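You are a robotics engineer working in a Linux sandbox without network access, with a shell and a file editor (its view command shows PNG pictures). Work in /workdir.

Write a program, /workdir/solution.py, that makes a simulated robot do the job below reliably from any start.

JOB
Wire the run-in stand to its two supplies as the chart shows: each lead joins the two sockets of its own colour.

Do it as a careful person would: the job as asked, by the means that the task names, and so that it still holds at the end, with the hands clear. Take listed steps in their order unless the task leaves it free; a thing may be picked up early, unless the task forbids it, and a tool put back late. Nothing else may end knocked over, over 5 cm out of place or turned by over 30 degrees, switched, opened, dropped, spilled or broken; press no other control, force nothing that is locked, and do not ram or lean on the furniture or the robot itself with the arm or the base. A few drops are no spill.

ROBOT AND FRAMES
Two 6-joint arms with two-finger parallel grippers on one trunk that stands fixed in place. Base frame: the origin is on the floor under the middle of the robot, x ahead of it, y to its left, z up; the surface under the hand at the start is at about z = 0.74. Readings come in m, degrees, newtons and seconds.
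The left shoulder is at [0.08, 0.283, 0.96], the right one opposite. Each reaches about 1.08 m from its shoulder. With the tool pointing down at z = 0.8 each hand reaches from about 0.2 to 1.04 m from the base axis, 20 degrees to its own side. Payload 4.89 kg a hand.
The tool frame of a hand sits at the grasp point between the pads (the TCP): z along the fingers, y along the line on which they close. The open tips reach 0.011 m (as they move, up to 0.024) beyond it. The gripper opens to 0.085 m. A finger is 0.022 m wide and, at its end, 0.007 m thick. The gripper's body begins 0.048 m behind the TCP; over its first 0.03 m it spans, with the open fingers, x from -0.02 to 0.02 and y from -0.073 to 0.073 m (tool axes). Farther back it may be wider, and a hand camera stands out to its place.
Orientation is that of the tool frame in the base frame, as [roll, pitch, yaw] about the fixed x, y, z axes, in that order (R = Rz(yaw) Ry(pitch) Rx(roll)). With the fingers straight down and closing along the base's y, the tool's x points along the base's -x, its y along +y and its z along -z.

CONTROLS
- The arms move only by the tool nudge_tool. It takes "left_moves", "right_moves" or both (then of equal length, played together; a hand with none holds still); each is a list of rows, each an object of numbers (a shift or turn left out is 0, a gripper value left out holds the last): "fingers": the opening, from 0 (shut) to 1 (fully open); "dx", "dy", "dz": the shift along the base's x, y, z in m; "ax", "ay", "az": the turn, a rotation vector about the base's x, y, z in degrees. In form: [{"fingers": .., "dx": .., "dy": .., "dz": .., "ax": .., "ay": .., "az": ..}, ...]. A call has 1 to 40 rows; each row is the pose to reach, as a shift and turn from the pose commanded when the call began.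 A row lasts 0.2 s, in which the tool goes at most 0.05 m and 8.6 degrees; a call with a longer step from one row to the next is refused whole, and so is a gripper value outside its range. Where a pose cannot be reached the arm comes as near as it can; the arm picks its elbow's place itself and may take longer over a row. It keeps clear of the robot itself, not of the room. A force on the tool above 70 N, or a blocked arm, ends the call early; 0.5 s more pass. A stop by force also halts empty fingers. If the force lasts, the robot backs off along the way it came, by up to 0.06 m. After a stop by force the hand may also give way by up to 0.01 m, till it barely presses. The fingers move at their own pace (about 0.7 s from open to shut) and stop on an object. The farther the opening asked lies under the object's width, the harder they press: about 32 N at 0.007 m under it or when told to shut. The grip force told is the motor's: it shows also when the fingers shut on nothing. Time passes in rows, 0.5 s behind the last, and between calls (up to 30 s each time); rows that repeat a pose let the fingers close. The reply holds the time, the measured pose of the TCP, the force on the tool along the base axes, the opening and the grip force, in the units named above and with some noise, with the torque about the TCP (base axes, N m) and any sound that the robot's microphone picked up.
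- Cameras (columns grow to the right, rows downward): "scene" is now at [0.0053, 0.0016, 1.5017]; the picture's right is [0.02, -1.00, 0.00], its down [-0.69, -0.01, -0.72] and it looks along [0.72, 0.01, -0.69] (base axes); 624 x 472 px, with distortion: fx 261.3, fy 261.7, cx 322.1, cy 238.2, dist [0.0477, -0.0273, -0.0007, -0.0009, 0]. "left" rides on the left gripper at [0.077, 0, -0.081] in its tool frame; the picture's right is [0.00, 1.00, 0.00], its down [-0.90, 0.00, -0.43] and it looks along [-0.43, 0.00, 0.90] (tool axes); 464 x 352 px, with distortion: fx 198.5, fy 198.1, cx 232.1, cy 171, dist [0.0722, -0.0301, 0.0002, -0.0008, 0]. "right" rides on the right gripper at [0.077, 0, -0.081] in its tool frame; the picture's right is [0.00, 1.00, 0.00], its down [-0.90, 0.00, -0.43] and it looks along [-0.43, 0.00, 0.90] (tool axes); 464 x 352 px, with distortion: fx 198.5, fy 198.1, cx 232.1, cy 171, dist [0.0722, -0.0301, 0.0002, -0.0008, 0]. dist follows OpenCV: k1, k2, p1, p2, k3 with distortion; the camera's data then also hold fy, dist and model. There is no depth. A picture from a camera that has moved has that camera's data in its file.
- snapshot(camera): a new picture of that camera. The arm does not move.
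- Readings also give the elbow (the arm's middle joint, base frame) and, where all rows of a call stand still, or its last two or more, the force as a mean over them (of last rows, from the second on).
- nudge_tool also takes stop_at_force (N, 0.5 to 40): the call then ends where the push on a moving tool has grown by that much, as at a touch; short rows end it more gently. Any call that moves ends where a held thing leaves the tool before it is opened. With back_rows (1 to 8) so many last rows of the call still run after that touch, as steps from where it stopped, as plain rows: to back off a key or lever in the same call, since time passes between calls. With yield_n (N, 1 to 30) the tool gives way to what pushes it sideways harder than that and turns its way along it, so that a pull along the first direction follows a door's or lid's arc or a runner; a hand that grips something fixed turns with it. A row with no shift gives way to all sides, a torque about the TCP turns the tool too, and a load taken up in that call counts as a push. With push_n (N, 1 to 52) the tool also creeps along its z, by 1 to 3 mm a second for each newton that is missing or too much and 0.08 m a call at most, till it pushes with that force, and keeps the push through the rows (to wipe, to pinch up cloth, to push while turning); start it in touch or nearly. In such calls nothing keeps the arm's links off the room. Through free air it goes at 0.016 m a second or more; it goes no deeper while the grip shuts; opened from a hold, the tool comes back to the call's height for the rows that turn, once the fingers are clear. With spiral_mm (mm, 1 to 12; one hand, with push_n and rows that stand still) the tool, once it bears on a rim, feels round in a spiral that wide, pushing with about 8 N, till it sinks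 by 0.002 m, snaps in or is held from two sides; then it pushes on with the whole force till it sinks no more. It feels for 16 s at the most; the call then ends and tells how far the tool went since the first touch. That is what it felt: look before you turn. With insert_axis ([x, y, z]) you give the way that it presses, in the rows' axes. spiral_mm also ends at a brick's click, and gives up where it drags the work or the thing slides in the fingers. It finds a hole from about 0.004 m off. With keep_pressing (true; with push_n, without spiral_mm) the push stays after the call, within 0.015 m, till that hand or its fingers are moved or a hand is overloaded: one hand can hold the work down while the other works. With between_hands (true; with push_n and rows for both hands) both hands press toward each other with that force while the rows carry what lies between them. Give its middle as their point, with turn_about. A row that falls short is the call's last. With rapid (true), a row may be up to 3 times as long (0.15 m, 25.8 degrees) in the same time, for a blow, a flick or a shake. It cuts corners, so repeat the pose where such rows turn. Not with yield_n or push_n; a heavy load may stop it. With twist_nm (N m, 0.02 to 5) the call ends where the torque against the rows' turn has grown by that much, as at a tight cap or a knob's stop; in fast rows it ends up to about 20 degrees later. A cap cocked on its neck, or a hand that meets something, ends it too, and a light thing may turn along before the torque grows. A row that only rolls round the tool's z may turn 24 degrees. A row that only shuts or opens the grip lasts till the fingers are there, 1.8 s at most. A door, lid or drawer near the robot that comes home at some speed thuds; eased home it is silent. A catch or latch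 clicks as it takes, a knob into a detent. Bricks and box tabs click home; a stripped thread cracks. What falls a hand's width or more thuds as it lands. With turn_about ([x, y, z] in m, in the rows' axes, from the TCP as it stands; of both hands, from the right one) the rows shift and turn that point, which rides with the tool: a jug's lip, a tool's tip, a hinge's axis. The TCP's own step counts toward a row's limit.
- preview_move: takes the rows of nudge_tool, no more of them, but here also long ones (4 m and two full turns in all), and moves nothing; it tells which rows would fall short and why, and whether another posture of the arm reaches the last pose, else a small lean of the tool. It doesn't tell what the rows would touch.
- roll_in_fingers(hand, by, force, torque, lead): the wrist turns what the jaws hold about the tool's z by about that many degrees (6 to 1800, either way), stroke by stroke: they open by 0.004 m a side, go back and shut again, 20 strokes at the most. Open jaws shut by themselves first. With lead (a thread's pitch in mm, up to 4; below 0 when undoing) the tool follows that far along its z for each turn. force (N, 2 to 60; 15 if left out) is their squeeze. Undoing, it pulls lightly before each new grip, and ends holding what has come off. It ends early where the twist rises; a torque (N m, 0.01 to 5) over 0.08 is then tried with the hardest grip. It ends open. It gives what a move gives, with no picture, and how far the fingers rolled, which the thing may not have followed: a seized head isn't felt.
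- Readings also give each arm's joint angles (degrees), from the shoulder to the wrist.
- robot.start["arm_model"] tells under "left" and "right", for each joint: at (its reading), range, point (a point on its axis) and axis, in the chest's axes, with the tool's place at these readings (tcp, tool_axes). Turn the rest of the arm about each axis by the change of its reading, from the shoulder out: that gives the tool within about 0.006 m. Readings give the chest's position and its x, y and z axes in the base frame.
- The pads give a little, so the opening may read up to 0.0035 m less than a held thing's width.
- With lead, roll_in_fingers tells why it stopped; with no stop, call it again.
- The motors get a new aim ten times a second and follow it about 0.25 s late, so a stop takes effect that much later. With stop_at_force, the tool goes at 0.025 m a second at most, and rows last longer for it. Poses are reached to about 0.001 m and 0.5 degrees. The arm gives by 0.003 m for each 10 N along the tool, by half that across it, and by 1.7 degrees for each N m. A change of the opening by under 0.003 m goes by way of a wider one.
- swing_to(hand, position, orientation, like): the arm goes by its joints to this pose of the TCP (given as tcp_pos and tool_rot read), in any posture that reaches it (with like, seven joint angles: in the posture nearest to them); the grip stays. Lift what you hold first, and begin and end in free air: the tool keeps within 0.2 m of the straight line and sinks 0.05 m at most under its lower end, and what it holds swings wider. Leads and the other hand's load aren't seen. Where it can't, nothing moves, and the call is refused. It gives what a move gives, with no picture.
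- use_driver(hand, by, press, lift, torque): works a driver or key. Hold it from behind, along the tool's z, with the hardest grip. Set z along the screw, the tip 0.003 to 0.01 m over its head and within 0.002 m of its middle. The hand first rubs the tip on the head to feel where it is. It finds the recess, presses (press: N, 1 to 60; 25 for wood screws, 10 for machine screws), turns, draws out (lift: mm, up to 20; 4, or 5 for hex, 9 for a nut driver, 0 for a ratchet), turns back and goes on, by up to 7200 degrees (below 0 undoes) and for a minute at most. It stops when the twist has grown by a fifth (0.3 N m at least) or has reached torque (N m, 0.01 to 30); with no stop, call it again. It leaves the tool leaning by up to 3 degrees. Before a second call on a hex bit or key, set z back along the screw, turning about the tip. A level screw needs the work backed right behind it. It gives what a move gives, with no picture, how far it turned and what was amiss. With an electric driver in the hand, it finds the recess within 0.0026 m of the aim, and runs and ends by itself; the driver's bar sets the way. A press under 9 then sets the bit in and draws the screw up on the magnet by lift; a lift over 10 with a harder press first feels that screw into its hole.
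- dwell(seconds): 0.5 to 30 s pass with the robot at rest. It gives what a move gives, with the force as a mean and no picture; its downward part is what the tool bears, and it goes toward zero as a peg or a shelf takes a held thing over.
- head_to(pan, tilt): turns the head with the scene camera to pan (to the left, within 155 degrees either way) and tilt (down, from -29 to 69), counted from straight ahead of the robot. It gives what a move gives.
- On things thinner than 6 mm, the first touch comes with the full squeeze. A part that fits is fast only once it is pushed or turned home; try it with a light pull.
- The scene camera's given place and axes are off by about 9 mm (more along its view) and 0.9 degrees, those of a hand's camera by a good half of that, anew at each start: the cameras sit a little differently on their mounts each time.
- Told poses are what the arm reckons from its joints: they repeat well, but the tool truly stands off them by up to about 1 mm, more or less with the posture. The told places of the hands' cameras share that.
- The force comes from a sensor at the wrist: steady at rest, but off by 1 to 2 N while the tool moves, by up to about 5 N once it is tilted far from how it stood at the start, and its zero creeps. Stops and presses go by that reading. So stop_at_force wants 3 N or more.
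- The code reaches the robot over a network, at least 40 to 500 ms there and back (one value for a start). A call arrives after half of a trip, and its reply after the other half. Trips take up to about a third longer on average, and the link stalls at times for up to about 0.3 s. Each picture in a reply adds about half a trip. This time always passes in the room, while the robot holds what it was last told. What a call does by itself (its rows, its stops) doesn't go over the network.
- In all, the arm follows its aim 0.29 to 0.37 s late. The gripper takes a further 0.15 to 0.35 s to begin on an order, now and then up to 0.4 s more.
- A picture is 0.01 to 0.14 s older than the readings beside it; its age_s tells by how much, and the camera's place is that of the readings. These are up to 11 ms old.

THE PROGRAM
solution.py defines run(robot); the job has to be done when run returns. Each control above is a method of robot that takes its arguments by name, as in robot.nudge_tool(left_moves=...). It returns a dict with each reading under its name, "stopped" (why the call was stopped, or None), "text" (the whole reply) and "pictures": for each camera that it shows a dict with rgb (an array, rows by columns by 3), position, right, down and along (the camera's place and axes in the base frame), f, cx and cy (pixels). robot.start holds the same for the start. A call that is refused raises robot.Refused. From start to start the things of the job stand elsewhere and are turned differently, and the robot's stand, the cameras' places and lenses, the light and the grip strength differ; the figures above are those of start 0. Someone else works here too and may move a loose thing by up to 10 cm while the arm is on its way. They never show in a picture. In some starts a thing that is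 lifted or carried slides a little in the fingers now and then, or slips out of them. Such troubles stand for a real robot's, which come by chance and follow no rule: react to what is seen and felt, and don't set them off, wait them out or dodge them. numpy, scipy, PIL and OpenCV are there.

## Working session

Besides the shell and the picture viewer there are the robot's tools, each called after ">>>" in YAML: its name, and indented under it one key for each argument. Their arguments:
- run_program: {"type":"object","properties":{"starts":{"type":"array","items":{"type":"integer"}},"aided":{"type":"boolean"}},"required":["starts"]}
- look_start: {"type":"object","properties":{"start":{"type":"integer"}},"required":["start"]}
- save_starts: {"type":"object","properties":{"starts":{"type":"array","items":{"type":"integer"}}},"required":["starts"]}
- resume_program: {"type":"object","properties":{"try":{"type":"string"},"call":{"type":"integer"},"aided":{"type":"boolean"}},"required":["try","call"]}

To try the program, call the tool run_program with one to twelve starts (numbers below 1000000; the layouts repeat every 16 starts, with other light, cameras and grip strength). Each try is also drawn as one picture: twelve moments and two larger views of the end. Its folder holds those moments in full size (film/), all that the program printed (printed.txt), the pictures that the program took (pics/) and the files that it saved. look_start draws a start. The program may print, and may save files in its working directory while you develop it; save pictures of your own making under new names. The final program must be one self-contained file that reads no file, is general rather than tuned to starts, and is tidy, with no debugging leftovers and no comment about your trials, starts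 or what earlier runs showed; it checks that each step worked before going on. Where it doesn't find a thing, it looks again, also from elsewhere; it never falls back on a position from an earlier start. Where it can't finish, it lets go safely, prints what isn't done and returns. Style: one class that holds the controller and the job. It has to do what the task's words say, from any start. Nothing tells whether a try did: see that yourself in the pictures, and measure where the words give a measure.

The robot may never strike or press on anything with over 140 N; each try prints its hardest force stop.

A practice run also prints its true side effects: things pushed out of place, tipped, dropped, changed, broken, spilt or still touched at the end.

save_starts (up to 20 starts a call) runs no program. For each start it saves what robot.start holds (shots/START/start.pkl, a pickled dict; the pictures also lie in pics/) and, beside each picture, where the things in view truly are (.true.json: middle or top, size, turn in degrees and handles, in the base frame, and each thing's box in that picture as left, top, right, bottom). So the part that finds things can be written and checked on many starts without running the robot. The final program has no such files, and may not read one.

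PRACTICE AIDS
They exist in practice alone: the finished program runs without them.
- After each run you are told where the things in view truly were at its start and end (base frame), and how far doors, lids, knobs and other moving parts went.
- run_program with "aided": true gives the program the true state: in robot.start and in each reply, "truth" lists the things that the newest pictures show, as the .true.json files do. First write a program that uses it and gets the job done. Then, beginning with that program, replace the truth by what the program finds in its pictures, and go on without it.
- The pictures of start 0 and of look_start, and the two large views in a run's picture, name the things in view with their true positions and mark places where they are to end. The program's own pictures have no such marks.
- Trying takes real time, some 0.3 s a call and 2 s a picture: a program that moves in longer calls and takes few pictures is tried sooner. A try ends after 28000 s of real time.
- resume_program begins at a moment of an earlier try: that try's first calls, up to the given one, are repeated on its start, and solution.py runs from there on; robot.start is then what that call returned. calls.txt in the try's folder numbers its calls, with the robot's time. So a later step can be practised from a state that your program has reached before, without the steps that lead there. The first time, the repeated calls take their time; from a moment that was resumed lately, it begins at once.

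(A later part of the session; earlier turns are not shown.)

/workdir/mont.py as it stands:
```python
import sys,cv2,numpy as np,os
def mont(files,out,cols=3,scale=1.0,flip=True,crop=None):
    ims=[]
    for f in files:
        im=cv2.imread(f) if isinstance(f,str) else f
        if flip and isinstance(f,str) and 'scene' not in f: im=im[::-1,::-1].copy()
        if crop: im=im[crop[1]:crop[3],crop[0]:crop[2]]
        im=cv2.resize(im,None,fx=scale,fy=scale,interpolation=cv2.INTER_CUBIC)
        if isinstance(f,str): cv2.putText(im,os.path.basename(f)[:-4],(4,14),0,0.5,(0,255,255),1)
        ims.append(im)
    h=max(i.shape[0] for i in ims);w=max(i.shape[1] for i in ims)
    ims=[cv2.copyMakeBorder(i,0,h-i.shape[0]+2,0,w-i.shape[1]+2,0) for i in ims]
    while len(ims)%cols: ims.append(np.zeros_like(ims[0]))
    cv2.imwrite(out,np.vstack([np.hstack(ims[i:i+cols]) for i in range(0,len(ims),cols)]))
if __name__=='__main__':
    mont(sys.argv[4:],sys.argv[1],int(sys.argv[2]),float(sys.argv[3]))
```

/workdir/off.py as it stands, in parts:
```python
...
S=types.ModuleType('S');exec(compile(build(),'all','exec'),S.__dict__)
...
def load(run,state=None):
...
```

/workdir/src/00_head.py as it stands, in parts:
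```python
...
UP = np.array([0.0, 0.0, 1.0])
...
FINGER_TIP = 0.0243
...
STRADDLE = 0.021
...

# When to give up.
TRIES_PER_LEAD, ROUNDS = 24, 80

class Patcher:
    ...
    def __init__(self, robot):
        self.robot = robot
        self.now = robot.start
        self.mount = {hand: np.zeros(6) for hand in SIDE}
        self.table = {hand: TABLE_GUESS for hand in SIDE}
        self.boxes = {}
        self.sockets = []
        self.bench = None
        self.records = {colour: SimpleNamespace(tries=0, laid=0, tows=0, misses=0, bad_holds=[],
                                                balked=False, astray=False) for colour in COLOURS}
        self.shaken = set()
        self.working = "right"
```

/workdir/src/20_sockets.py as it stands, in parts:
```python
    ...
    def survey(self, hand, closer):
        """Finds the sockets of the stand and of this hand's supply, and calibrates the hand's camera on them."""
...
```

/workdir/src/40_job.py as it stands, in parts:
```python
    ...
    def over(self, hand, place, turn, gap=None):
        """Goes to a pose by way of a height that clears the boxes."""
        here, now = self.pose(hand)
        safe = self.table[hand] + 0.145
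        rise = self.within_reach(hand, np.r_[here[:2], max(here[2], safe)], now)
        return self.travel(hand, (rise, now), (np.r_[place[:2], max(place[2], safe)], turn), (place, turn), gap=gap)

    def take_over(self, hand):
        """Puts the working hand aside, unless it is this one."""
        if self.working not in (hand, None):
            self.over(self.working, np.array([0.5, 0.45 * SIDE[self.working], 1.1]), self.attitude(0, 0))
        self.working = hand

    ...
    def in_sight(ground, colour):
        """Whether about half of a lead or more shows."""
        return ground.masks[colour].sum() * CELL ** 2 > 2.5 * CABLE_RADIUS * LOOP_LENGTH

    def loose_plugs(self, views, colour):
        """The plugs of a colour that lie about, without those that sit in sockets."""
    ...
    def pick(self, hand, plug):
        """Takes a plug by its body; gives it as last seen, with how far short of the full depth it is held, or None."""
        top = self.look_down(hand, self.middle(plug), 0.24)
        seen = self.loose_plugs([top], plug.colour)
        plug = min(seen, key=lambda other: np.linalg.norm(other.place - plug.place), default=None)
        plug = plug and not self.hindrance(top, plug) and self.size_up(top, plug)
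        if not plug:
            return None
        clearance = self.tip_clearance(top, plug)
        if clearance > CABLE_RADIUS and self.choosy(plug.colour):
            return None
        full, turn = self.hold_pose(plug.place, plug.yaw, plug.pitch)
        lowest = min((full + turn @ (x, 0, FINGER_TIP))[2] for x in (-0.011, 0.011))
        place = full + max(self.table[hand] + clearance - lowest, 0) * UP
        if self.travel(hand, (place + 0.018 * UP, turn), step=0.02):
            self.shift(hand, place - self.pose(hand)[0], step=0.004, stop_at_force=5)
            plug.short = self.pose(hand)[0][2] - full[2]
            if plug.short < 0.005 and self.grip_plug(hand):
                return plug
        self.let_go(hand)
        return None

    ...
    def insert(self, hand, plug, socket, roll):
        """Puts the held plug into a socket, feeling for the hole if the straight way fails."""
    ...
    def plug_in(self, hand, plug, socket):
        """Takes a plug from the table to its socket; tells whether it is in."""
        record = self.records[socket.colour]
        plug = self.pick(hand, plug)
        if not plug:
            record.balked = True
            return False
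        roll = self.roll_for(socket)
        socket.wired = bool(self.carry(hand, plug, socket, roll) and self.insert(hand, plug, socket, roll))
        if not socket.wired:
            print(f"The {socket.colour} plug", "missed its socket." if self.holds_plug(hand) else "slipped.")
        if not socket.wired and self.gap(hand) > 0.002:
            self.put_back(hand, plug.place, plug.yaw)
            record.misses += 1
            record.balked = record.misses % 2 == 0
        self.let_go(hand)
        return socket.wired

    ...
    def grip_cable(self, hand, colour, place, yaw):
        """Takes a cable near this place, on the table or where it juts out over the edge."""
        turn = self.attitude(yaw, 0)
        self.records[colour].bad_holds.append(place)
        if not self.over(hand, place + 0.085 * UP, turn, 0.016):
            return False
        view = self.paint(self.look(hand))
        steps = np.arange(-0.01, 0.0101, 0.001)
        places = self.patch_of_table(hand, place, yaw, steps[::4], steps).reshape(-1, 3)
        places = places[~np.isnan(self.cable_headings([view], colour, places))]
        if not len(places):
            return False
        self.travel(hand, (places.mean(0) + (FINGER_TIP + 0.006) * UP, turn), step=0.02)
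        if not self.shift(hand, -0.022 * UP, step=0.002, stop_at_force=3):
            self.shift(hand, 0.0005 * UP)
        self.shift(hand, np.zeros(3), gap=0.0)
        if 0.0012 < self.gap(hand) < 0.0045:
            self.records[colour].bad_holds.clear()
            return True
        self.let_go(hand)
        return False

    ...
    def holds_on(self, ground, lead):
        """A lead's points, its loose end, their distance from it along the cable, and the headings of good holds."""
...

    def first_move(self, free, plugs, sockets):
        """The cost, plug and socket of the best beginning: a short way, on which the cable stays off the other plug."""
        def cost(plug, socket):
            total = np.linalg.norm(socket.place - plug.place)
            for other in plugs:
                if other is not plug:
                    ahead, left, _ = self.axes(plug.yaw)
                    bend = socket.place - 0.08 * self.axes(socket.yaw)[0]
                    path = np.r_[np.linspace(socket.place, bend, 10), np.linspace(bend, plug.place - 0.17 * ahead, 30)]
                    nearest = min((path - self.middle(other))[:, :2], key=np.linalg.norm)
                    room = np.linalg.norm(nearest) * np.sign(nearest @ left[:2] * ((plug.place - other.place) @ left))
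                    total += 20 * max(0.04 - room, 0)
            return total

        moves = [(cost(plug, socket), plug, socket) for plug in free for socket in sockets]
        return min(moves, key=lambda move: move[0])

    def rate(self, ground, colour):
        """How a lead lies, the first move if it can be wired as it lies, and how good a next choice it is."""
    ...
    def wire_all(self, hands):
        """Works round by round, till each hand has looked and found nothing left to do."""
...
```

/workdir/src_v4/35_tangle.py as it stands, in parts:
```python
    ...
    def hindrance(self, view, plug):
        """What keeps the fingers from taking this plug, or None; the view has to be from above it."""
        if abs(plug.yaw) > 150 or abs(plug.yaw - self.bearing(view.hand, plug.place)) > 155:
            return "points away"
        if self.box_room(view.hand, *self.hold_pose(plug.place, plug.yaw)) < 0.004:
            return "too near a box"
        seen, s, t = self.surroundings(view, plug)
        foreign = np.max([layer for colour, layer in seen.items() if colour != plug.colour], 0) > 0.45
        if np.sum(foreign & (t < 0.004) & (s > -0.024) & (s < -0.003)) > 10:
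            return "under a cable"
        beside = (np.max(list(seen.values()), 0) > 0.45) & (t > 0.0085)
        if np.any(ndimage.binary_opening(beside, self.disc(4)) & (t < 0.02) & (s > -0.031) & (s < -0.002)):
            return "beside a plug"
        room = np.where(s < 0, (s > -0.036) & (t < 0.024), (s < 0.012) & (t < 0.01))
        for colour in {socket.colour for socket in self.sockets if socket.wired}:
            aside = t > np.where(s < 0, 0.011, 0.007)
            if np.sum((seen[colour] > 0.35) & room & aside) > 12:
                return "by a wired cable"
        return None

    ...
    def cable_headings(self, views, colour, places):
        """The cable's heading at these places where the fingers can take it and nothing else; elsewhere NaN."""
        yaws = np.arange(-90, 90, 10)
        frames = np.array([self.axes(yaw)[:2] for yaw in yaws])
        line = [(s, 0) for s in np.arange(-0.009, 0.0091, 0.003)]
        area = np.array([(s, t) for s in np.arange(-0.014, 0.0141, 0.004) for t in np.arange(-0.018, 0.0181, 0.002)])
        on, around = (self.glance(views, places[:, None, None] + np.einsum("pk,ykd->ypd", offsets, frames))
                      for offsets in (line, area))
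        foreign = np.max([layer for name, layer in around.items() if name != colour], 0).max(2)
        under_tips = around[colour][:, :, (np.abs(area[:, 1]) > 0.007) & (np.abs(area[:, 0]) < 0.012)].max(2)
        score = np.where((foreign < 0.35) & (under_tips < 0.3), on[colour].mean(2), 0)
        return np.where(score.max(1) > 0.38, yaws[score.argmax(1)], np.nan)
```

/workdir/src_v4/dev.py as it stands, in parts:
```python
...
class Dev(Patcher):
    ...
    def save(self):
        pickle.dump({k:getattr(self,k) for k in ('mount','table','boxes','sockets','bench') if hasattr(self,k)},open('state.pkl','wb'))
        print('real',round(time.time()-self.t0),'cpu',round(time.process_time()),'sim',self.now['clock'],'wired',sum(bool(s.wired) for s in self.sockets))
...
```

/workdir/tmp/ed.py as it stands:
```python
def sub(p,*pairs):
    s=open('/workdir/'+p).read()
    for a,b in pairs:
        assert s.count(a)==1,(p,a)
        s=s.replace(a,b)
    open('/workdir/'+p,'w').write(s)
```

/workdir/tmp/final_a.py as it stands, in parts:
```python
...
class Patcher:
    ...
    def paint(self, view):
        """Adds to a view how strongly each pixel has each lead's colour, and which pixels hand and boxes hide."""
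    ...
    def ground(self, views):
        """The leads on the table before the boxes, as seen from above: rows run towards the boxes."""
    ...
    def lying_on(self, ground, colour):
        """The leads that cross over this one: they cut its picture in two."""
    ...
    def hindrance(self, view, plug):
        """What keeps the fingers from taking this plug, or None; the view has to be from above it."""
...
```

View /workdir/tmp/a.png

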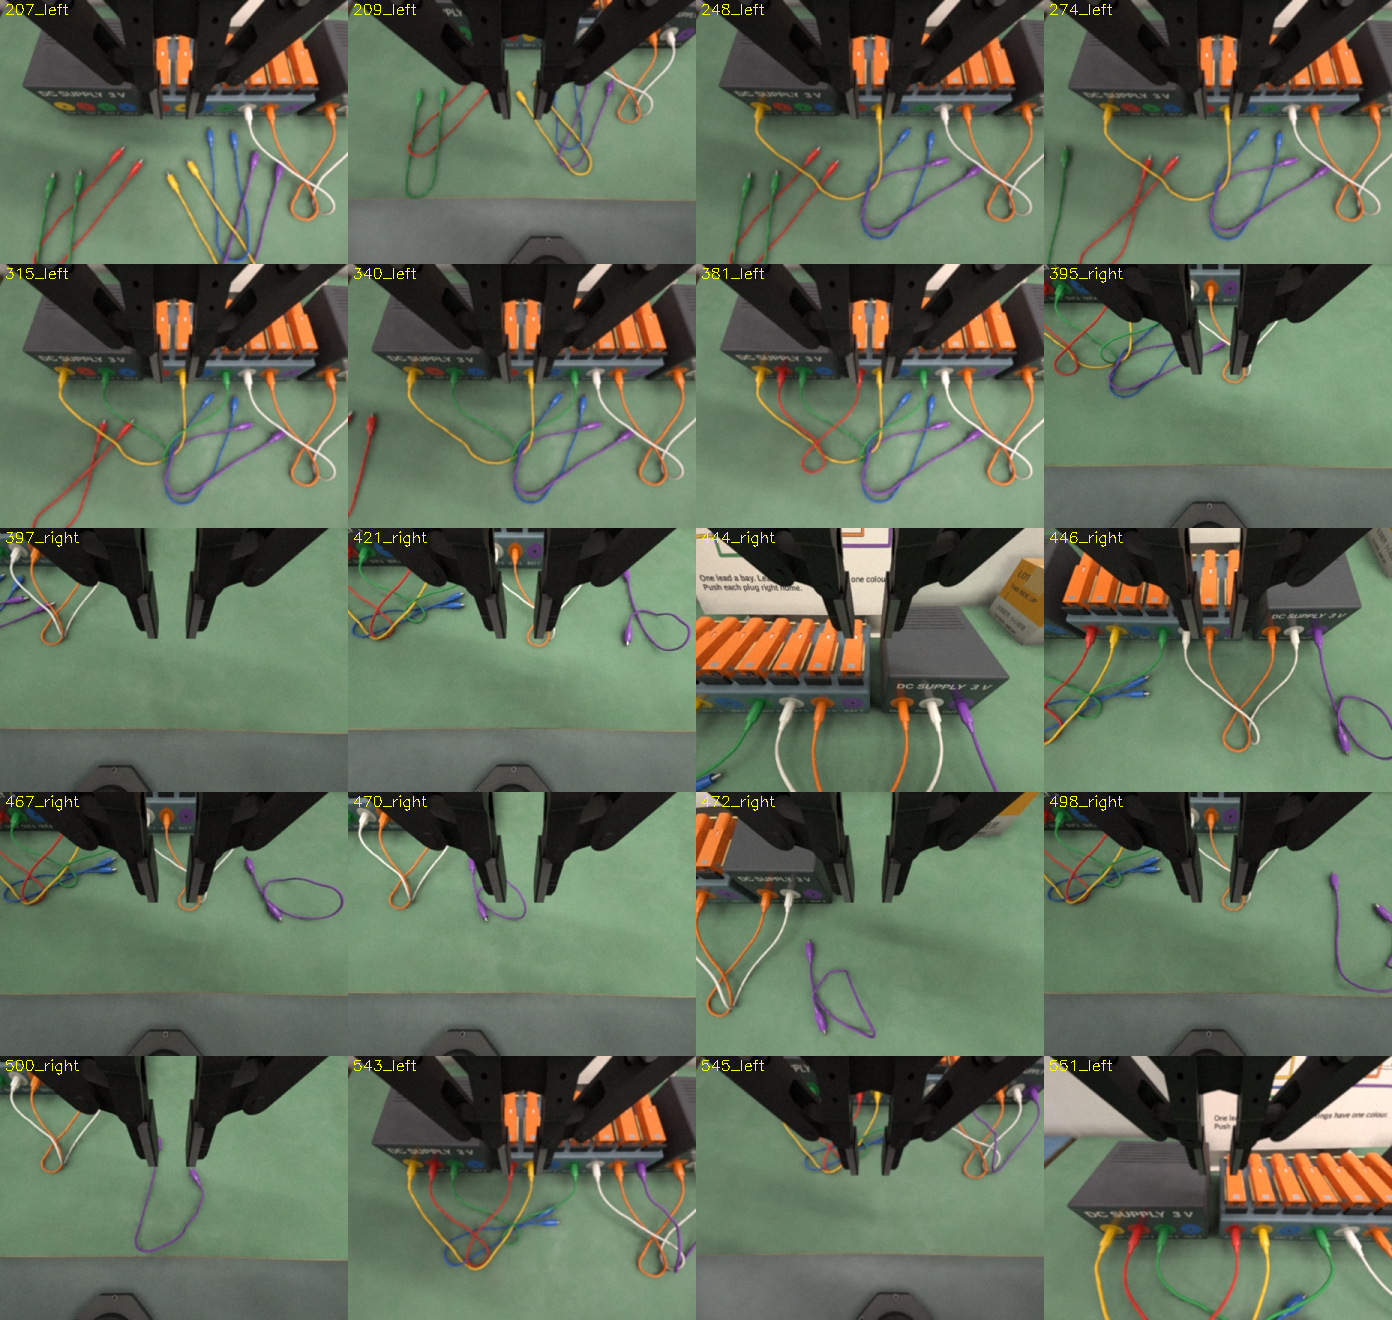

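```bash
cd /workdir; cat src/20_sockets.py | sed -n 120,215p; cat src/dev.py src/devrun.py src/exp2.py mk.sh final.sh; cat runs/017_start4013/pics/561_left.json; sed -n 490,530p runs/017_start4013/calls.txt | tr '\n' ';'
```

```text
        else:
            return False
        groups = rows[0] + rows[1]
        middle = np.mean([group[0].place for group in groups], 0)
        span = rows[1][0][0].place - rows[1][-1][0].place
        heading = np.degrees(np.arctan2(-span[0], span[1]))
        for swing, tilt, roll, reach, aside in ((-30, 20, 0, 0.18, 0), (0, 25, 22, 0.16, 0), (30, 20, 0, 0.18, 0),
                                                (0, 0, 0, 0.17, -0.06), (0, 25, -22, 0.16, 0),
                                                (0, 42, 0, 0.17, 0.06)):
            turn = self.attitude(heading + swing, tilt, roll)
            spot = middle + aside * self.axes(heading)[1] - turn @ GAZE * (reach - closer) + 0.03 * UP
            self.travel(hand, (spot, turn))
            self.add_sightings(groups, self.find_rings(self.look(hand)))
        if np.median([len(group) for group in groups]) < 4:
            return False
        mount, fitted, miss = self.adjust(hand, rows)
        if miss > 0.3:
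            return False
        self.mount[hand] = mount
        self.table[hand] = fitted[:, 2].mean() - SOCKET_HEIGHT
        self.note_sockets(hand, rows, fitted)
        return True

    def note_sockets(self, hand, rows, fitted):
        """Names the rings' colours; the hand takes those of its supply and their partners on the stand."""
        names = list(COLOURS)
        wanted = np.array(list(COLOURS.values())) * MAT_TINT
        wanted /= wanted.sum(1, keepdims=True)
        seen = [np.array([np.median([r.rgb for r in group], 0) for group in row]) for row in rows]
        white = seen[1][np.argmax(seen[1].min(1))]
        mine = None
        for name, colours, row in zip((hand, "stand"), seen, fitted):
            tints = colours / white
            tints /= tints.sum(1, keepdims=True)
            found = [names[k] for k in linear_sum_assignment(((tints[:, None] - wanted) ** 2).sum(-1))[1]]
            mine = mine or found
            self.boxes[name] = SimpleNamespace(place=row[:3], yaw=row[3], spacing=row[4], colours=found,
                                               half=(len(found) - 1) / 2 * row[4] + BOX_MARGIN)
            self.sockets += [SimpleNamespace(hand=hand, colour=colour, place=place, yaw=row[3], box=name,
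                                             wired=False, doubted=False)
                             for colour, place in zip(found, self.row_places(row, len(found))) if colour in mine]

    def ring_match(self, view, box, moves, slack):
        """The share of a box's rings whose two sides both show where these moves (ahead, left, turn) would put it."""
        angles = np.radians(np.arange(-37.5, 218, 15))
        rim = np.multiply.outer([RING_RADIUS - slack, RING_RADIUS + slack], np.c_[np.cos(angles), np.sin(angles)])
        turns = np.radians(box.yaw + moves[:, 2])
        left = np.c_[-np.sin(turns), np.cos(turns), 0 * turns][:, None, None]
        middles = (box.place + moves[:, :2] @ self.axes(box.yaw)[:2])[:, None, None]
        scores = []
        for k, colour in enumerate(box.colours):
            across = ((len(box.colours) - 1) / 2 - k) * box.spacing
            layers = np.dstack([view.ratio, np.where(view.fingers, np.nan, view.colours[colour])])
            seen = self.sample(view, layers, middles + (across + rim[..., :1]) * left + rim[..., 1:] * UP, np.nan)
            step = np.nan_to_num(seen[:, 0] - seen[:, 1])
            edge = np.linalg.norm(step[..., :3], axis=-1) / np.linalg.norm(np.array(COLOURS[colour]) - 0.5)
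            shows = np.clip(edge / 0.2, 0, 1) * np.clip(step[..., 3] / 0.25, 0, 1)
            scores.append(shows.reshape(len(moves), 2, -1).mean(2).min(1))
        return np.mean(scores, 0)

    def box_move(self, view, box):
        """The move that best explains a box's rings, and the share of them that bear it out."""
        best = np.zeros(3)
        for span, step, turn, slack in ((0.12, 0.004, 8, 0.004), (0.005, 0.001, 3, 0.002),
                                        (0.0012, 0.0003, 0.7, 0.0012)):
            shifts = np.arange(-span, span + step / 2, step)
            moves = best + np.stack(np.meshgrid(shifts, shifts, np.arange(-3, 4) * turn), -1).reshape(-1, 3)
            scores = self.ring_match(view, box, moves, slack)
            best = moves[scores.argmax()]
        return best, scores.max()

    def follow_box(self, view, name, play):
        """Takes note if a box has plainly moved by more than this play."""
        box = self.boxes[name]
        move, score = self.box_move(view, box)
        if score < 0.48 or np.linalg.norm(move * (1, 1, np.radians(box.half) / 2)) < play:
            return
        place, yaw = box.place + move[:2] @ self.axes(box.yaw)[:2], box.yaw + move[2]
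        for socket in self.sockets:
            if socket.box == name:
                socket.place = place + (socket.place - box.place) @ self.axes(box.yaw).T @ self.axes(yaw)
                socket.yaw += move[2]
                socket.doubted = False
        box.place, box.yaw = place, yaw

    def find_hole(self, view, socket):
        """How far to the left of its known place a socket's hole shows; None if it doesn't show."""
        steps = np.arange(-0.005, 0.0051, 0.00025)
        across = np.stack(np.meshgrid(steps, steps, indexing="ij"), -1).reshape(-1, 2)
        places = socket.place + across @ self.axes(socket.yaw)[1:]
        rings = self.circles(socket.yaw, [0.0005, 0.0015, 0.0045, 0.005], 16)
        seen = self.sample(view, view.rgb.max(2), places[:, None, None] + rings)
        contrast = np.percentile(seen[:, 2:], 25, (1, 2)) - seen[:, :2].mean((1, 2))
        return across[contrast.argmax(), 0] if contrast.max() > 12 else None

import pickle, time, sys, functools
np.set_printoptions(precision=4, suppress=True, linewidth=200)
def brief(o):
    if isinstance(o,(list,tuple)): return '['+' '.join(brief(x) for x in o)+']'
    if isinstance(o,SimpleNamespace):
        if hasattr(o,'rgb'): return 'view'
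        return '<'+' '.join(f'{k}={brief(v)}' for k,v in vars(o).items() if k not in ('views','pose','hand','view','wired'))+'>'
    if isinstance(o,float): return f'{o:.4g}'
    if isinstance(o,np.ndarray) and o.size>12: return 'arr'
    return str(o).replace('\n','')
class Counter:
    def __init__(s,robot): s._r=robot; s.n=0; s.start=robot.start; s.Refused=robot.Refused
    def __getattr__(s,k):
        f=getattr(s._r,k)
        def g(*a,**kw):
            s.n+=1; return f(*a,**kw)
        return g
class Dev(Patcher):
    def __init__(self, robot):
        super().__init__(Counter(robot)); self.log=[]; self.t0=time.time(); self.tr=open('trace.txt','w'); self.states={}
    def say(self,*a): print(*a,file=self.tr,flush=True)
    def who(self):
        f=sys._getframe(2)
        while f.f_code.co_name in ('nudge','travel','shift','look','who','traced','<lambda>'): f=f.f_back
        return f.f_code.co_name
    def nudge(self, hand, steps, gap=None, **o):
        ok=super().nudge(hand, steps, gap, **o); r=self.now
        extra=[l[:110] for l in r['text'].split('\n') if not l.startswith(('left_','right_','chest','head','clock','left joints','right joints'))]
        self.say(f'  #{self.robot.n}',self.who(),hand[0],r['clock'],r[hand+'_tcp_pos'],r[hand+'_tool_rot'],'F',np.round(r[hand+'_contact_force'],1),'gap',r[hand+'_finger_gap'],*extra)
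        return ok
    def look(self, hand):
        v=super().look(hand)
        d=dict(vars(v)); d['rgb']=v.rgb.astype(np.uint8); d['tag']=f'{self.who()} #{self.robot.n}'; d['cam']=hand; d['call']=self.robot.n
        d['wired']=[s.wired for s in self.sockets]
        self.say(f'  #{self.robot.n} pic {len(self.log)}',self.who())
        self.log.append(0); d['sockets']=self.sockets
        with open('log.pkl','ab') as f: pickle.dump(d,f)
        pickle.dump({k:getattr(self,k) for k in ('mount','table','boxes','sockets','bench') if hasattr(self,k)},open('state.pkl','wb'))
        return v
    def adjust(self, hand, rows):
        out=super().adjust(hand, rows); self.say('adjust',hand,brief(out),[[len(g) for g in r] for r in rows]); return out
    def lying_on(self,g,c):
        self._above=super().lying_on(g,c); return self._above
    def _rate(self,g,c):
        self._above=set(); o=Patcher.rate(self,g,c)
        return SimpleNamespace(colour=c,plugs=o.plugs,free=sum(not Patcher.hindrance(self,p.view,p) for p in o.plugs),above=self._above,loose=o.loose,move=o.move,cost=o.cost)
    def save(self):
        pickle.dump({k:getattr(self,k) for k in ('mount','table','boxes','sockets','bench') if hasattr(self,k)},open('state.pkl','wb'))
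        print('real',round(time.time()-self.t0),'cpu',round(time.process_time()),'sim',self.now['clock'],'wired',sum(bool(s.wired) for s in self.sockets))
def trace(name):
    f=getattr(Dev,'_'+name,None) or getattr(Patcher,name)
    def traced(self,*a,**k):
        out=f(self,*a,**k); self.say(name,brief([x for x in a if isinstance(x,(str,int,float))]),'->',brief(out)); return out
    setattr(Dev,name,traced)
for n in TRACED:
    if hasattr(Patcher,n): trace(n)
def run(robot):
    j=Dev(robot)
    try: j.run()
    finally: j.save()
class Exp(Dev):
    def wire_all(self, hands):
        hand, colour = [('right','blue'),('left','purple')][int(round(self.robot.start['left_tcp_pos'][0]*1e4))%2]
        self.take_over(hand)
        for _ in range(2):
            ground = self.scan(hand, {colour})
            if self.lay_aside(ground, Patcher.rate(self, ground, colour)): break
        super().wire_all(hands)
def run(robot):
    j=Exp(robot)
    try: j.run()
    finally: j.save()
#!/bin/bash
# mk.sh [runfile]: builds the development program
cd /workdir
{ cat src/[0-9]*.py; echo; echo "TRACED='$(cat src/traced.txt)'.split()"; cat src/dev.py; cat ${1:-src/devrun.py}; } > solution.py
python3 -c "import ast;ast.parse(open('solution.py').read())"
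#!/bin/bash
# builds the finished program
cd /workdir
python3 - <<'PY'
import glob
parts=[open(f).read().strip('\n') for f in sorted(glob.glob('src/[0-9]*.py'))]
open('solution.py','w').write('\n\n'.join(parts)+'\n\n\ndef run(robot):\n    Patcher(robot).run()\n')
PY
{"position": [0.7179, 0.1278, 0.9076], "right": [-0.9841, 0.1776, -0.0002], "down": [0.1604, 0.8894, 0.4281], "along": [0.0763, 0.4213, -0.9037], "f": 198.5, "cx": 232.1, "cy": 171.0, "fy": 198.1, "dist": [0.0722, -0.0301, 0.0002, -0.0008, 0], "model": "radial", "age_s": 0.043}490 939.9 s nudge_tool;491 940.0 s snapshot;492 942.5 s nudge_tool;493 942.6 s snapshot;494 947.7 s nudge_tool;495 947.8 s snapshot;496 952.8 s nudge_tool;497 952.9 s snapshot;498 955.4 s nudge_tool;499 955.5 s snapshot;500 958.7 s nudge_tool;501 958.7 s snapshot;502 961.3 s nudge_tool;503 961.4 s snapshot;504 968.1 s nudge_tool;505 968.1 s snapshot;506 970.0 s nudge_tool;507 971.5 s nudge_tool;508 972.8 s nudge_tool;509 974.4 s nudge_tool;510 976.3 s nudge_tool;511 978.0 s nudge_tool;512 982.2 s nudge_tool;513 982.3 s snapshot;514 987.2 s nudge_tool;515 987.3 s snapshot;516 989.9 s nudge_tool;517 989.9 s snapshot;518 992.9 s nudge_tool;519 993.0 s snapshot;520 995.5 s nudge_tool;521 995.6 s snapshot;522 1000.7 s nudge_tool;523 1000.8 s snapshot;524 1005.7 s nudge_tool;525 1005.7 s snapshot;526 1008.3 s nudge_tool;527 1008.4 s snapshot;528 1011.3 s nudge_tool;529 1011.4 s snapshot;530 1013.9 s nudge_tool;
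```

```bash
cd /workdir; cat > rp.py <<'E'
# offline access to final runs: replays the survey, then gives views by picture name
import os
from off import *
from scipy.spatial.transform import Rotation
CAMF=np.array([[0,1,0],[-0.9026,0,-0.4305],[-0.4305,0,0.9026]]).T
def picture(run,name):
    d=json.load(open(f'runs/{run}/pics/{name}.json'));d['rgb']=cv2.imread(f'runs/{run}/pics/{name}.png')[...,::-1];return d
class Replay:
    Refused=RuntimeError
    def __init__(s,run):
        s.run=run;s.names=[os.path.basename(f)[:-4] for f in sorted(glob.glob(f'runs/{run}/pics/*.png')) if '/000_' not in f]
        s.start={'text':'','stopped':None}
        s.frame=None
        for h in S.SIDE:
            d=picture(run,'000_'+h);s.set(h,d)
    def set(s,h,d):
        F=Rotation.from_matrix(np.stack([d[k] for k in ('right','down','along')],1)).as_matrix()
        R=F@Rotation.from_matrix(CAMF).as_matrix().T
        s.start[h+'_tcp_pos']=np.array(d['position'])-R@S.CAMERA;s.start[h+'_tool_rot']=Rotation.from_matrix(R).as_euler('xyz',degrees=True);s.start[h+'_finger_gap']=0.021
    def nudge_tool(s,**k): return s.start
    def snapshot(s,camera):
        n=s.names.pop(0);assert n.endswith(camera),(n,camera)
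        return {'pictures':{camera:picture(s.run,n)}}
class P(S.Patcher):
    def travel(s,*a,**k): return True
    def look(s,hand):
        s.robot.set(hand,picture(s.robot.run,s.robot.names[0]));return super().look(hand)
    def view(s,name):
        s.robot.names=[name];return s.paint(s.look(name.split('_')[1]))
def final(run):
    j=P(Replay(run));f=f'runs/{run}/state.pkl'
    if os.path.exists(f):
        for k,v in pickle.load(open(f,'rb')).items(): setattr(j,k,v)
    else:
        assert [h for h in S.SIDE if any(j.survey(h,c) for c in (0,0.02,-0.02))]
        j.bench=NS(place=j.boxes['stand'].place,yaw=j.boxes['stand'].yaw)
        pickle.dump({k:getattr(j,k) for k in ('mount','table','boxes','sockets','bench')},open(f,'wb'))
    return j
E
cat > tmp/t1.py <<'E'
import sys;sys.path.insert(0,'/workdir')
from rp import *
j=final('017_start4013')
print(j.table,j.mount,j.bench)
for s in j.sockets: s.wired=s.colour!='blue'
for names in ("543 545 547 549","553 555 557 559","572 574 576 578"):
    V=[j.view(n+'_left') for n in names.split()]
    g=j.ground(V)
    plugs=j.loose_plugs(V,'blue')
    print(names,[(p.place,round(p.yaw),round(p.misfit,3),round(p.seen,2),j.hindrance(p.view,p)) for p in plugs],j.in_sight(g,'blue'),j.lying_on(g,'blue'))
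    lead=j.rate(g,'blue');own,head,far,yaws=j.holds_on(g,lead)
    print([(own[k][:2],round(far[k],3),yaws[k]) for k in np.flatnonzero(~np.isnan(yaws))])
E
python3 tmp/t1.py
```

```text
{'left': np.float64(0.7398392543239543), 'right': np.float64(0.7400126031416485)} {'left': array([ 0.0004,  0.0009, -0.0117, -0.0025,  0.0001, -0.0036]), 'right': array([-0.0017, -0.0019,  0.0136,  0.0024,  0.0067, -0.0064])} namespace(place=array([0.8551, 0.0512, 0.782 ]), yaw=np.float64(0.006188335516365664))
543 545 547 549 [(array([0.7614, 0.1091, 0.7458]), 120, np.float64(0.029), np.float64(0.77), 'beside a plug'), (array([0.7449, 0.0831, 0.7458]), -87, np.float64(0.04), np.float64(1.0), 'beside a plug')] True {'green', 'yellow', 'red'}
[]
553 555 557 559 [(array([0.7614, 0.1088, 0.7458]), 120, np.float64(0.02), np.float64(0.76), 'too near a box'), (array([0.7446, 0.0836, 0.7458]), -87, np.float64(0.045), np.float64(1.0), 'beside a plug')] True {'green', 'yellow', 'red'}
[(array([0.7316, 0.2032]), np.float64(0.113), np.float64(80.0))]
572 574 576 578 [(array([0.7449, 0.083 , 0.7458]), -87, np.float64(0.037), np.float64(1.0), 'by a wired cable'), (array([0.7617, 0.1088, 0.7458]), 117, np.float64(0.031), np.float64(0.81), 'beside a plug')] True {'green', 'yellow', 'red'}
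[(array([0.7331, 0.2047]), np.float64(0.112), np.float64(80.0)), (array([0.7346, 0.2047]), np.float64(0.112), np.float64(70.0))]
```

```bash
cd /workdir/tmp; cat ed.py; python3 - <<'E'
from ed import sub
sub('src/00_head.py',
("""# When to give up.
TRIES_PER_LEAD, ROUNDS = 24, 80""","""# When to take a lead in a tight place, and when to give up.
PATIENCE, TRIES_PER_LEAD, ROUNDS = 6, 24, 80"""),
("""bad_holds=[],
                                                balked=False""","""bad_holds=[], bad_plug=np.inf,
                                                balked=False"""))
sub('src/35_tangle.py',
("""            return "under a cable"
""","""            return "under a cable"
        if self.hemmed_in(plug.colour):
            return None
"""),
("""        area = np.array([(s, t) for s in np.arange(-0.014, 0.0141, 0.004) for t in np.arange(-0.018, 0.0181, 0.002)])
""","""        length, width = (0.012, 0.012) if self.hemmed_in(colour) else (0.014, 0.018)
        area = np.array([(s, t) for s in np.linspace(-length, length, 8) for t in np.linspace(-width, width, 19)])
"""))
sub('src/40_job.py',
("""        if self.travel(hand, (place + 0.018 * UP, turn), step=0.02):
""","""        opening = 0.016 if self.hemmed_in(plug.colour) else STRADDLE
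        if self.travel(hand, (place + 0.018 * UP, turn), gap=opening, step=0.02):
"""),
("""        record = self.records[socket.colour]
        plug = self.pick(hand, plug)
        if not plug:
            record.balked = True
            return False
""","""        record, place = self.records[socket.colour], plug.place
        plug = self.pick(hand, plug)
        if not plug:
            record.balked, record.bad_plug = True, place
            return False
"""),
("""        if not self.over(hand, place + 0.085 * UP, turn, 0.016):""","""        if not self.over(hand, place + 0.085 * UP, turn, 0.016):"""),
("""        self.travel(hand, (places.mean(0) + (FINGER_TIP + 0.006) * UP, turn), step=0.02)
""","""        opening = 0.01 if self.hemmed_in(colour) else 0.016
        self.travel(hand, (places.mean(0) + (FINGER_TIP + 0.006) * UP, turn), gap=opening, step=0.02)
"""),
("""    def first_move(self, free, plugs, sockets):""","""    def hemmed_in(self, colour):
        \"\"\"Whether a lead has given so much trouble that it has to be taken where the fingers have little room.\"\"\"
        return self.records[colour].tries >= PATIENCE

    def first_move(self, free, plugs, sockets):"""),
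("""            total = np.linalg.norm(socket.place - plug.place)
""","""            failed = np.linalg.norm(plug.place - self.records[plug.colour].bad_plug) < 0.015
            total = np.linalg.norm(socket.place - plug.place) + failed
"""))
E
cd ..; sed -i 's/^for names/j.records["blue"].tries=6\nfor names/' tmp/t1.py; python3 tmp/t1.py
```

```text
def sub(p,*pairs):
    s=open('/workdir/'+p).read()
    for a,b in pairs:
        assert s.count(a)==1,(p,a)
        s=s.replace(a,b)
    open('/workdir/'+p,'w').write(s)
{'left': np.float64(0.7398392543239543), 'right': np.float64(0.7400126031416485)} {'left': array([ 0.0004,  0.0009, -0.0117, -0.0025,  0.0001, -0.0036]), 'right': array([-0.0017, -0.0019,  0.0136,  0.0024,  0.0067, -0.0064])} namespace(place=array([0.8551, 0.0512, 0.782 ]), yaw=np.float64(0.006188335516365664))
543 545 547 549 [(array([0.7614, 0.1091, 0.7458]), 120, np.float64(0.029), np.float64(0.77), None), (array([0.7449, 0.0831, 0.7458]), -87, np.float64(0.04), np.float64(1.0), None)] True {'red', 'green', 'yellow'}
[(array([0.6686, 0.2842]), np.float64(0.226), np.float64(60.0)), (array([0.6701, 0.2842]), np.float64(0.226), np.float64(60.0)), (array([0.6716, 0.2842]), np.float64(0.226), np.float64(50.0)), (array([0.6731, 0.2872]), np.float64(0.23), np.float64(50.0)), (array([0.6746, 0.2887]), np.float64(0.231), np.float64(40.0)), (array([0.6761, 0.2872]), np.float64(0.231), np.float64(40.0)), (array([0.6761, 0.2917]), np.float64(0.235), np.float64(40.0)), (array([0.6776, 0.2917]), np.float64(0.235), np.float64(30.0)), (array([0.6791, 0.2932]), np.float64(0.237), np.float64(30.0)), (array([0.7166, 0.2752]), np.float64(0.282), np.float64(-70.0)), (array([0.7181, 0.2722]), np.float64(0.285), np.float64(-50.0)), (array([0.7181, 0.2767]), np.float64(0.281),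 np.float64(-70.0)), (array([0.7316, 0.2002]), np.float64(0.11), np.float64(80.0)), (array([0.7316, 0.2047]), np.float64(0.115), np.float64(-90.0)), (array([0.7316, 0.2092]), np.float64(0.119), np.float64(-90.0)), (array([0.7331, 0.2032]), np.float64(0.113), np.float64(-90.0)), (array([0.7331, 0.2077]), np.float64(0.117), np.float64(-90.0)), (array([0.7346, 0.2017]), np.float64(0.111), np.float64(-80.0)), (array([0.7346, 0.2062]), np.float64(0.116), np.float64(-90.0)), (array([0.7451, 0.0847]), np.float64(0.011), np.float64(-90.0))]
553 555 557 559 [(array([0.7614, 0.1088, 0.7458]), 120, np.float64(0.02), np.float64(0.76), 'too near a box'), (array([0.7446, 0.0836, 0.7458]), -87, np.float64(0.045), np.float64(1.0), None)] True {'red', 'green', 'yellow'}
[(array([0.6701, 0.2842]), np.float64(0.23), np.float64(60.0)), (array([0.6716, 0.2857]), np.float64(0.231), np.float64(60.0)), (array([0.6731, 0.2857]), np.float64(0.232), np.float64(50.0)), (array([0.6746, 0.2872]), np.float64(0.234), np.float64(50.0)), (array([0.6761, 0.2902]), np.float64(0.237), np.float64(30.0)), (array([0.6776, 0.2887]), np.float64(0.236), np.float64(40.0)), (array([0.6776, 0.2932]), np.float64(0.24), np.float64(30.0)), (array([0.6791, 0.2932]), np.float64(0.241), np.float64(30.0)), (array([0.7151, 0.2767]), np.float64(0.281), np.float64(-60.0)), (array([0.7166, 0.2767]), np.float64(0.282), np.float64(-70.0)), (array([0.7181, 0.2752]), np.float64(0.284), np.float64(-70.0)), (array([0.7316, 0.2032]), np.float64(0.113), np.float64(-90.0)), (array([0.7316, 0.2077]), np.float64(0.117), np.float64(-90.0)), (array([0.7331, 0.2002]), np.float64(0.11), np.float64(80.0)), (array([0.7331, 0.2047]), np.float64(0.114), np.float64(-90.0)), (array([0.7331, 0.2092]), np.float64(0.119), np.float64(80.0)), (array([0.7346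, 0.2032]), np.float64(0.113), np.float64(-90.0))]
572 574 576 578 [(array([0.7449, 0.083 , 0.7458]), -87, np.float64(0.037), np.float64(1.0), None), (array([0.7617, 0.1088, 0.7458]), 117, np.float64(0.031), np.float64(0.81), None)] True {'red', 'green', 'yellow'}
[(array([0.6941, 0.2182]), np.float64(0.157), np.float64(-50.0)), (array([0.6956, 0.2197]), np.float64(0.158), np.float64(-60.0)), (array([0.6971, 0.2167]), np.float64(0.155), np.float64(-50.0)), (array([0.7331, 0.2002]), np.float64(0.108), np.float64(-90.0)), (array([0.7331, 0.2047]), np.float64(0.112), np.float64(-90.0)), (array([0.7331, 0.2092]), np.float64(0.117), np.float64(-90.0)), (array([0.7331, 0.2137]), np.float64(0.121), np.float64(70.0)), (array([0.7346, 0.2002]), np.float64(0.108), np.float64(-90.0)), (array([0.7346, 0.2047]), np.float64(0.112), np.float64(-90.0)), (array([0.7346, 0.2092]), np.float64(0.116), np.float64(-90.0))]
```

```bash
cd /workdir; cat > mkres.py <<'E'
# mkres.py RUN "unwired colours" [extra code]: experiment that starts from a surveyed state
import sys,base64,pickle
from rp import *
j=final(sys.argv[1])
for s in j.sockets: s.wired=s.colour not in sys.argv[2].split()
b=base64.b64encode(pickle.dumps({k:getattr(j,k) for k in ('mount','table','boxes','sockets','bench')})).decode()
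open('src/exp3.py','w').write(f'''
import base64
def run(robot):
    j=Dev(robot)
    for k,v in pickle.loads(base64.b64decode("{b}")).items(): setattr(j,k,v)
    {sys.argv[3] if len(sys.argv)>3 else 'pass'}
    try: j.wire_all(['right','left']); j.take_over(None)
    finally: j.save()
''')
E
python3 mkres.py 017_start4013 blue "j.records['blue'].tries=6"; ./mk.sh src/exp3.py; sed -n 484,492p runs/017_start4013/calls.txt; cat src/traced.txt ev.py an.sh
```

```text
484 929.3 s nudge_tool
485 929.3 s snapshot
486 934.2 s nudge_tool
487 934.3 s snapshot
488 936.9 s nudge_tool
489 936.9 s snapshot
490 939.9 s nudge_tool
491 940.0 s snapshot
492 942.5 s nudge_tool
survey pick carry held_offset insert rate hindrance grip_cable free_lane lay_aside lay_down tow plug_in roll_for find_hole box_move reseat unplug grip_seated tip_clearance size_up hand_back draw_out
# ev.py RUN : events only
import sys,re
for run in sys.argv[1:]:
    print('==',run);n='';line=[]
    for l in open(f'runs/{run}/trace.txt'):
        l=l.strip();m=re.match(r'#(\d+) (\w+)',l)
        if m:
            n=m[1]
            x=re.search(r'gap (\S+) (.+)',l)
            if x:
                t=x[2]
                t=re.sub(r'stopped in row \d+ \(\w+ hand\): the force on the tool changed by as much as was asked.*','F',t)
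                if t=='F' and m[2]=='grip_cable': continue
                if t.startswith('heard: snap F'): continue
                line.append(f'{{#{n} {m[2]} {t[:70]}}}')
            continue
        m=re.match(r'(\w+) (\[.*?\]) -> (.*)',l)
        if not m: continue
        f,a,r=m.groups()
        if f=='rate':
            c=re.match(r'<colour=(\w+)',r)[1];ab=re.findall(r"'(\w+)'",re.search(r'above=(\S.*?) loose',r)[1])
            np_=re.search(r'plugs=\[(.*?)\] free=',r)[1].count('misfit');fr=re.search(r'free=(\d)',r)[1]
            mv='' if 'move=None' in r else '*'
            line.append(f"{c[:3]}{np_}/{fr}{mv}{'<'+','.join(x[:3] for x in ab) if ab else ''}")
        elif f=='hindrance':
            if r!='None': line.append('('+r+')')
        elif f=='pick':
            if r=='None': line.append(f'PICKFAIL#{n}')
            else: line.append('pick:'+re.search(r'colour=(\w+)',r)[1][:3]+re.search(r' yaw=(-?[\d.]+)',r)[1])
        elif f=='held_offset':
            line.append('off'+(str([round(float(x)*1000,1) for x in r.strip('[]').split()]).replace(' ','') if r!='None' else 'None'))
        elif f in('insert','carry','survey','grip_cable','lay_down') :
            if r!='True': line.append(f.upper()+'FAIL')
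        elif f=='roll_for':
            if r!='0': line.append('roll'+r)
        elif f=='find_hole':
            if r=='None' or abs(float(r))>0.0012: line.append('hole:'+r)
        elif f in('box_move','draw_out'): pass
        elif f=='tip_clearance':
            if float(r)>0.002: line.append('shallow')
        elif f=='size_up':
            m=re.search(r'pitch=(\S+)',r)
            if not m: line.append('SIZEFAIL')
            elif float(m[1]): line.append('PITCH'+m[1]+'z'+re.search(r'place=\[(.*?)\]',r)[1].split()[2])
        elif f=='grip_seated': line.append('seated:'+r[:4])
        else:
            line.append(f"{f}:{r[:40]}#{n}")
            if f in('plug_in','lay_aside','tow','reseat','unplug','hand_back'): print(' ',*line);line=[]
    print(' ',*line)
#!/bin/bash
# an.sh RUNPREFIX : anomalies only
for r in $(ls runs | grep ^$1); do python3 ev.py $r | sed -E 's/\{#[0-9]+ push_home heard: snap\} ?//g' > tmp/e.txt; echo "$(head -1 tmp/e.txt) lay=$(grep -c lay_aside tmp/e.txt) shallow=$(grep -o shallow tmp/e.txt | wc -l)"; grep -E 'FAIL|False|\{|PITCH|hand_back|tow|reseat|unplug|hole:None' tmp/e.txt | sed -E 's/\(by a wired cable\)/(w)/g; s/\(under a cable\)/(u)/g; s/\(beside a plug\)/(b)/g; s/stopped in row [0-9]+ \([a-z ]+\): //g; s/the held thing left the too[^}]*/LEFT/g' | cut -c1-${2:-260}; done
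```

>>> resume_program:
  try: "017_start4013"
  call: 490

```text
start 4013: the program ran to its end; ended at 1143 s after 99 calls; force stops 0; side effects: none; picture: runs/018_start4013/film.png
truly, at the start (base frame, m): green lead middle [0.59, 0.351, 0.744]; green plug middle [0.71, 0.383, 0.746], turned -89.0 degrees; green plug middle [0.715, 0.332, 0.746], turned -89.0 degrees; red lead middle [0.654, 0.319, 0.743]; red plug middle [0.766, 0.267, 0.746], turned -125.0 degrees; red plug middle [0.739, 0.227, 0.746], turned -123.0 degrees; yellow lead middle [0.622, 0.071, 0.745]; yellow plug middle [0.714, 0.154, 0.746], turned -60.0 degrees; yellow plug middle [0.74, 0.114, 0.746], turned -59.0 degrees; blue lead middle [0.682, 0.049, 0.744]; blue plug middle [0.806, 0.075, 0.746], turned -89.0 degrees; blue plug middle [0.801, 0.026, 0.746], turned -89.0 degrees; purple lead middle [0.638, 0.019, 0.744]; purple plug middle [0.758, -0.01, 0.746], turned -112.0 degrees; purple plug middle [0.739, -0.054, 0.746], turned -113.0 degrees; white lead middle [0.622, -0.178, 0.744]
truly, at the end (base frame, m): green lead middle [0.758, 0.17, 0.765]; green plug middle [0.842, 0.05, 0.782], turned -90.0 degrees; green plug middle [0.843, 0.284, 0.782], turned -89.0 degrees; red lead middle [0.74, 0.249, 0.765]; red plug middle [0.843, 0.324, 0.782], turned 91.0 degrees; red plug middle [0.842, 0.176, 0.782], turned 90.0 degrees; yellow lead middle [0.734, 0.245, 0.765]; yellow plug middle [0.842, 0.364, 0.782], turned -88.0 degrees; yellow plug middle [0.841, 0.135, 0.782], turned -93.0 degrees; blue lead middle [0.738, 0.171, 0.767]; blue plug middle [0.843, 0.244, 0.781], turned 90.0 degrees; blue plug middle [0.842, 0.092, 0.782], turned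 90.0 degrees; purple lead middle [0.736, -0.14, 0.771]; purple plug middle [0.842, -0.076, 0.782], turned -96.0 degrees; purple plug middle [0.843, -0.225, 0.782], turned 90.0 degrees; white lead middle [0.742, -0.096, 0.768]
real 447 cpu 27 sim 1143.4 wired 14
```

```bash
cd /workdir; python3 ev.py 018_start4013 | cut -c1-400; cat ends.py; python3 ends.py 018
```

```text
== 018_start4013
  (too near a box) blu2/1* PITCH8.136z0.7495 shallow {#20 pick F} PICKFAIL#22 plug_in:False#22
  blu2/2 free_lane:0.4264#45 lay_aside:True#51
  blu2/2* shallow pick:blu-3.14 roll-15 off[1.7,-1.0,-3.0] plug_in:True#78
  pick:blu60.75 off[-0.3,-0.2,0.3] plug_in:True#93
 
# ends.py RUNPREFIX : the last face view of each hand in every try
import sys,os
from off import *
from mont import mont
ims=[]
for run in sorted(r for r in os.listdir('runs') if r.startswith(sys.argv[1])):
    L=read('runs/'+run)
    for h in ('left','right'):
        p=[p for p in L if p['cam']==h][-1]
        im=p['rgb'][::-1,::-1,::-1][170:330,2:462].copy();cv2.putText(im,f"{run[9:]} {p['call']}",(4,14),0,0.5,(0,255,255),1);ims.append(im)
mont(ims,'tmp/a.png',4,1.0)
```

```bash
cd /workdir; ./mk.sh; python3 mock.py 016_start3020 260 2>&1 | tail -3
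```

```text
real 37 cpu 39 sim 259 wired 5
mock ended
```

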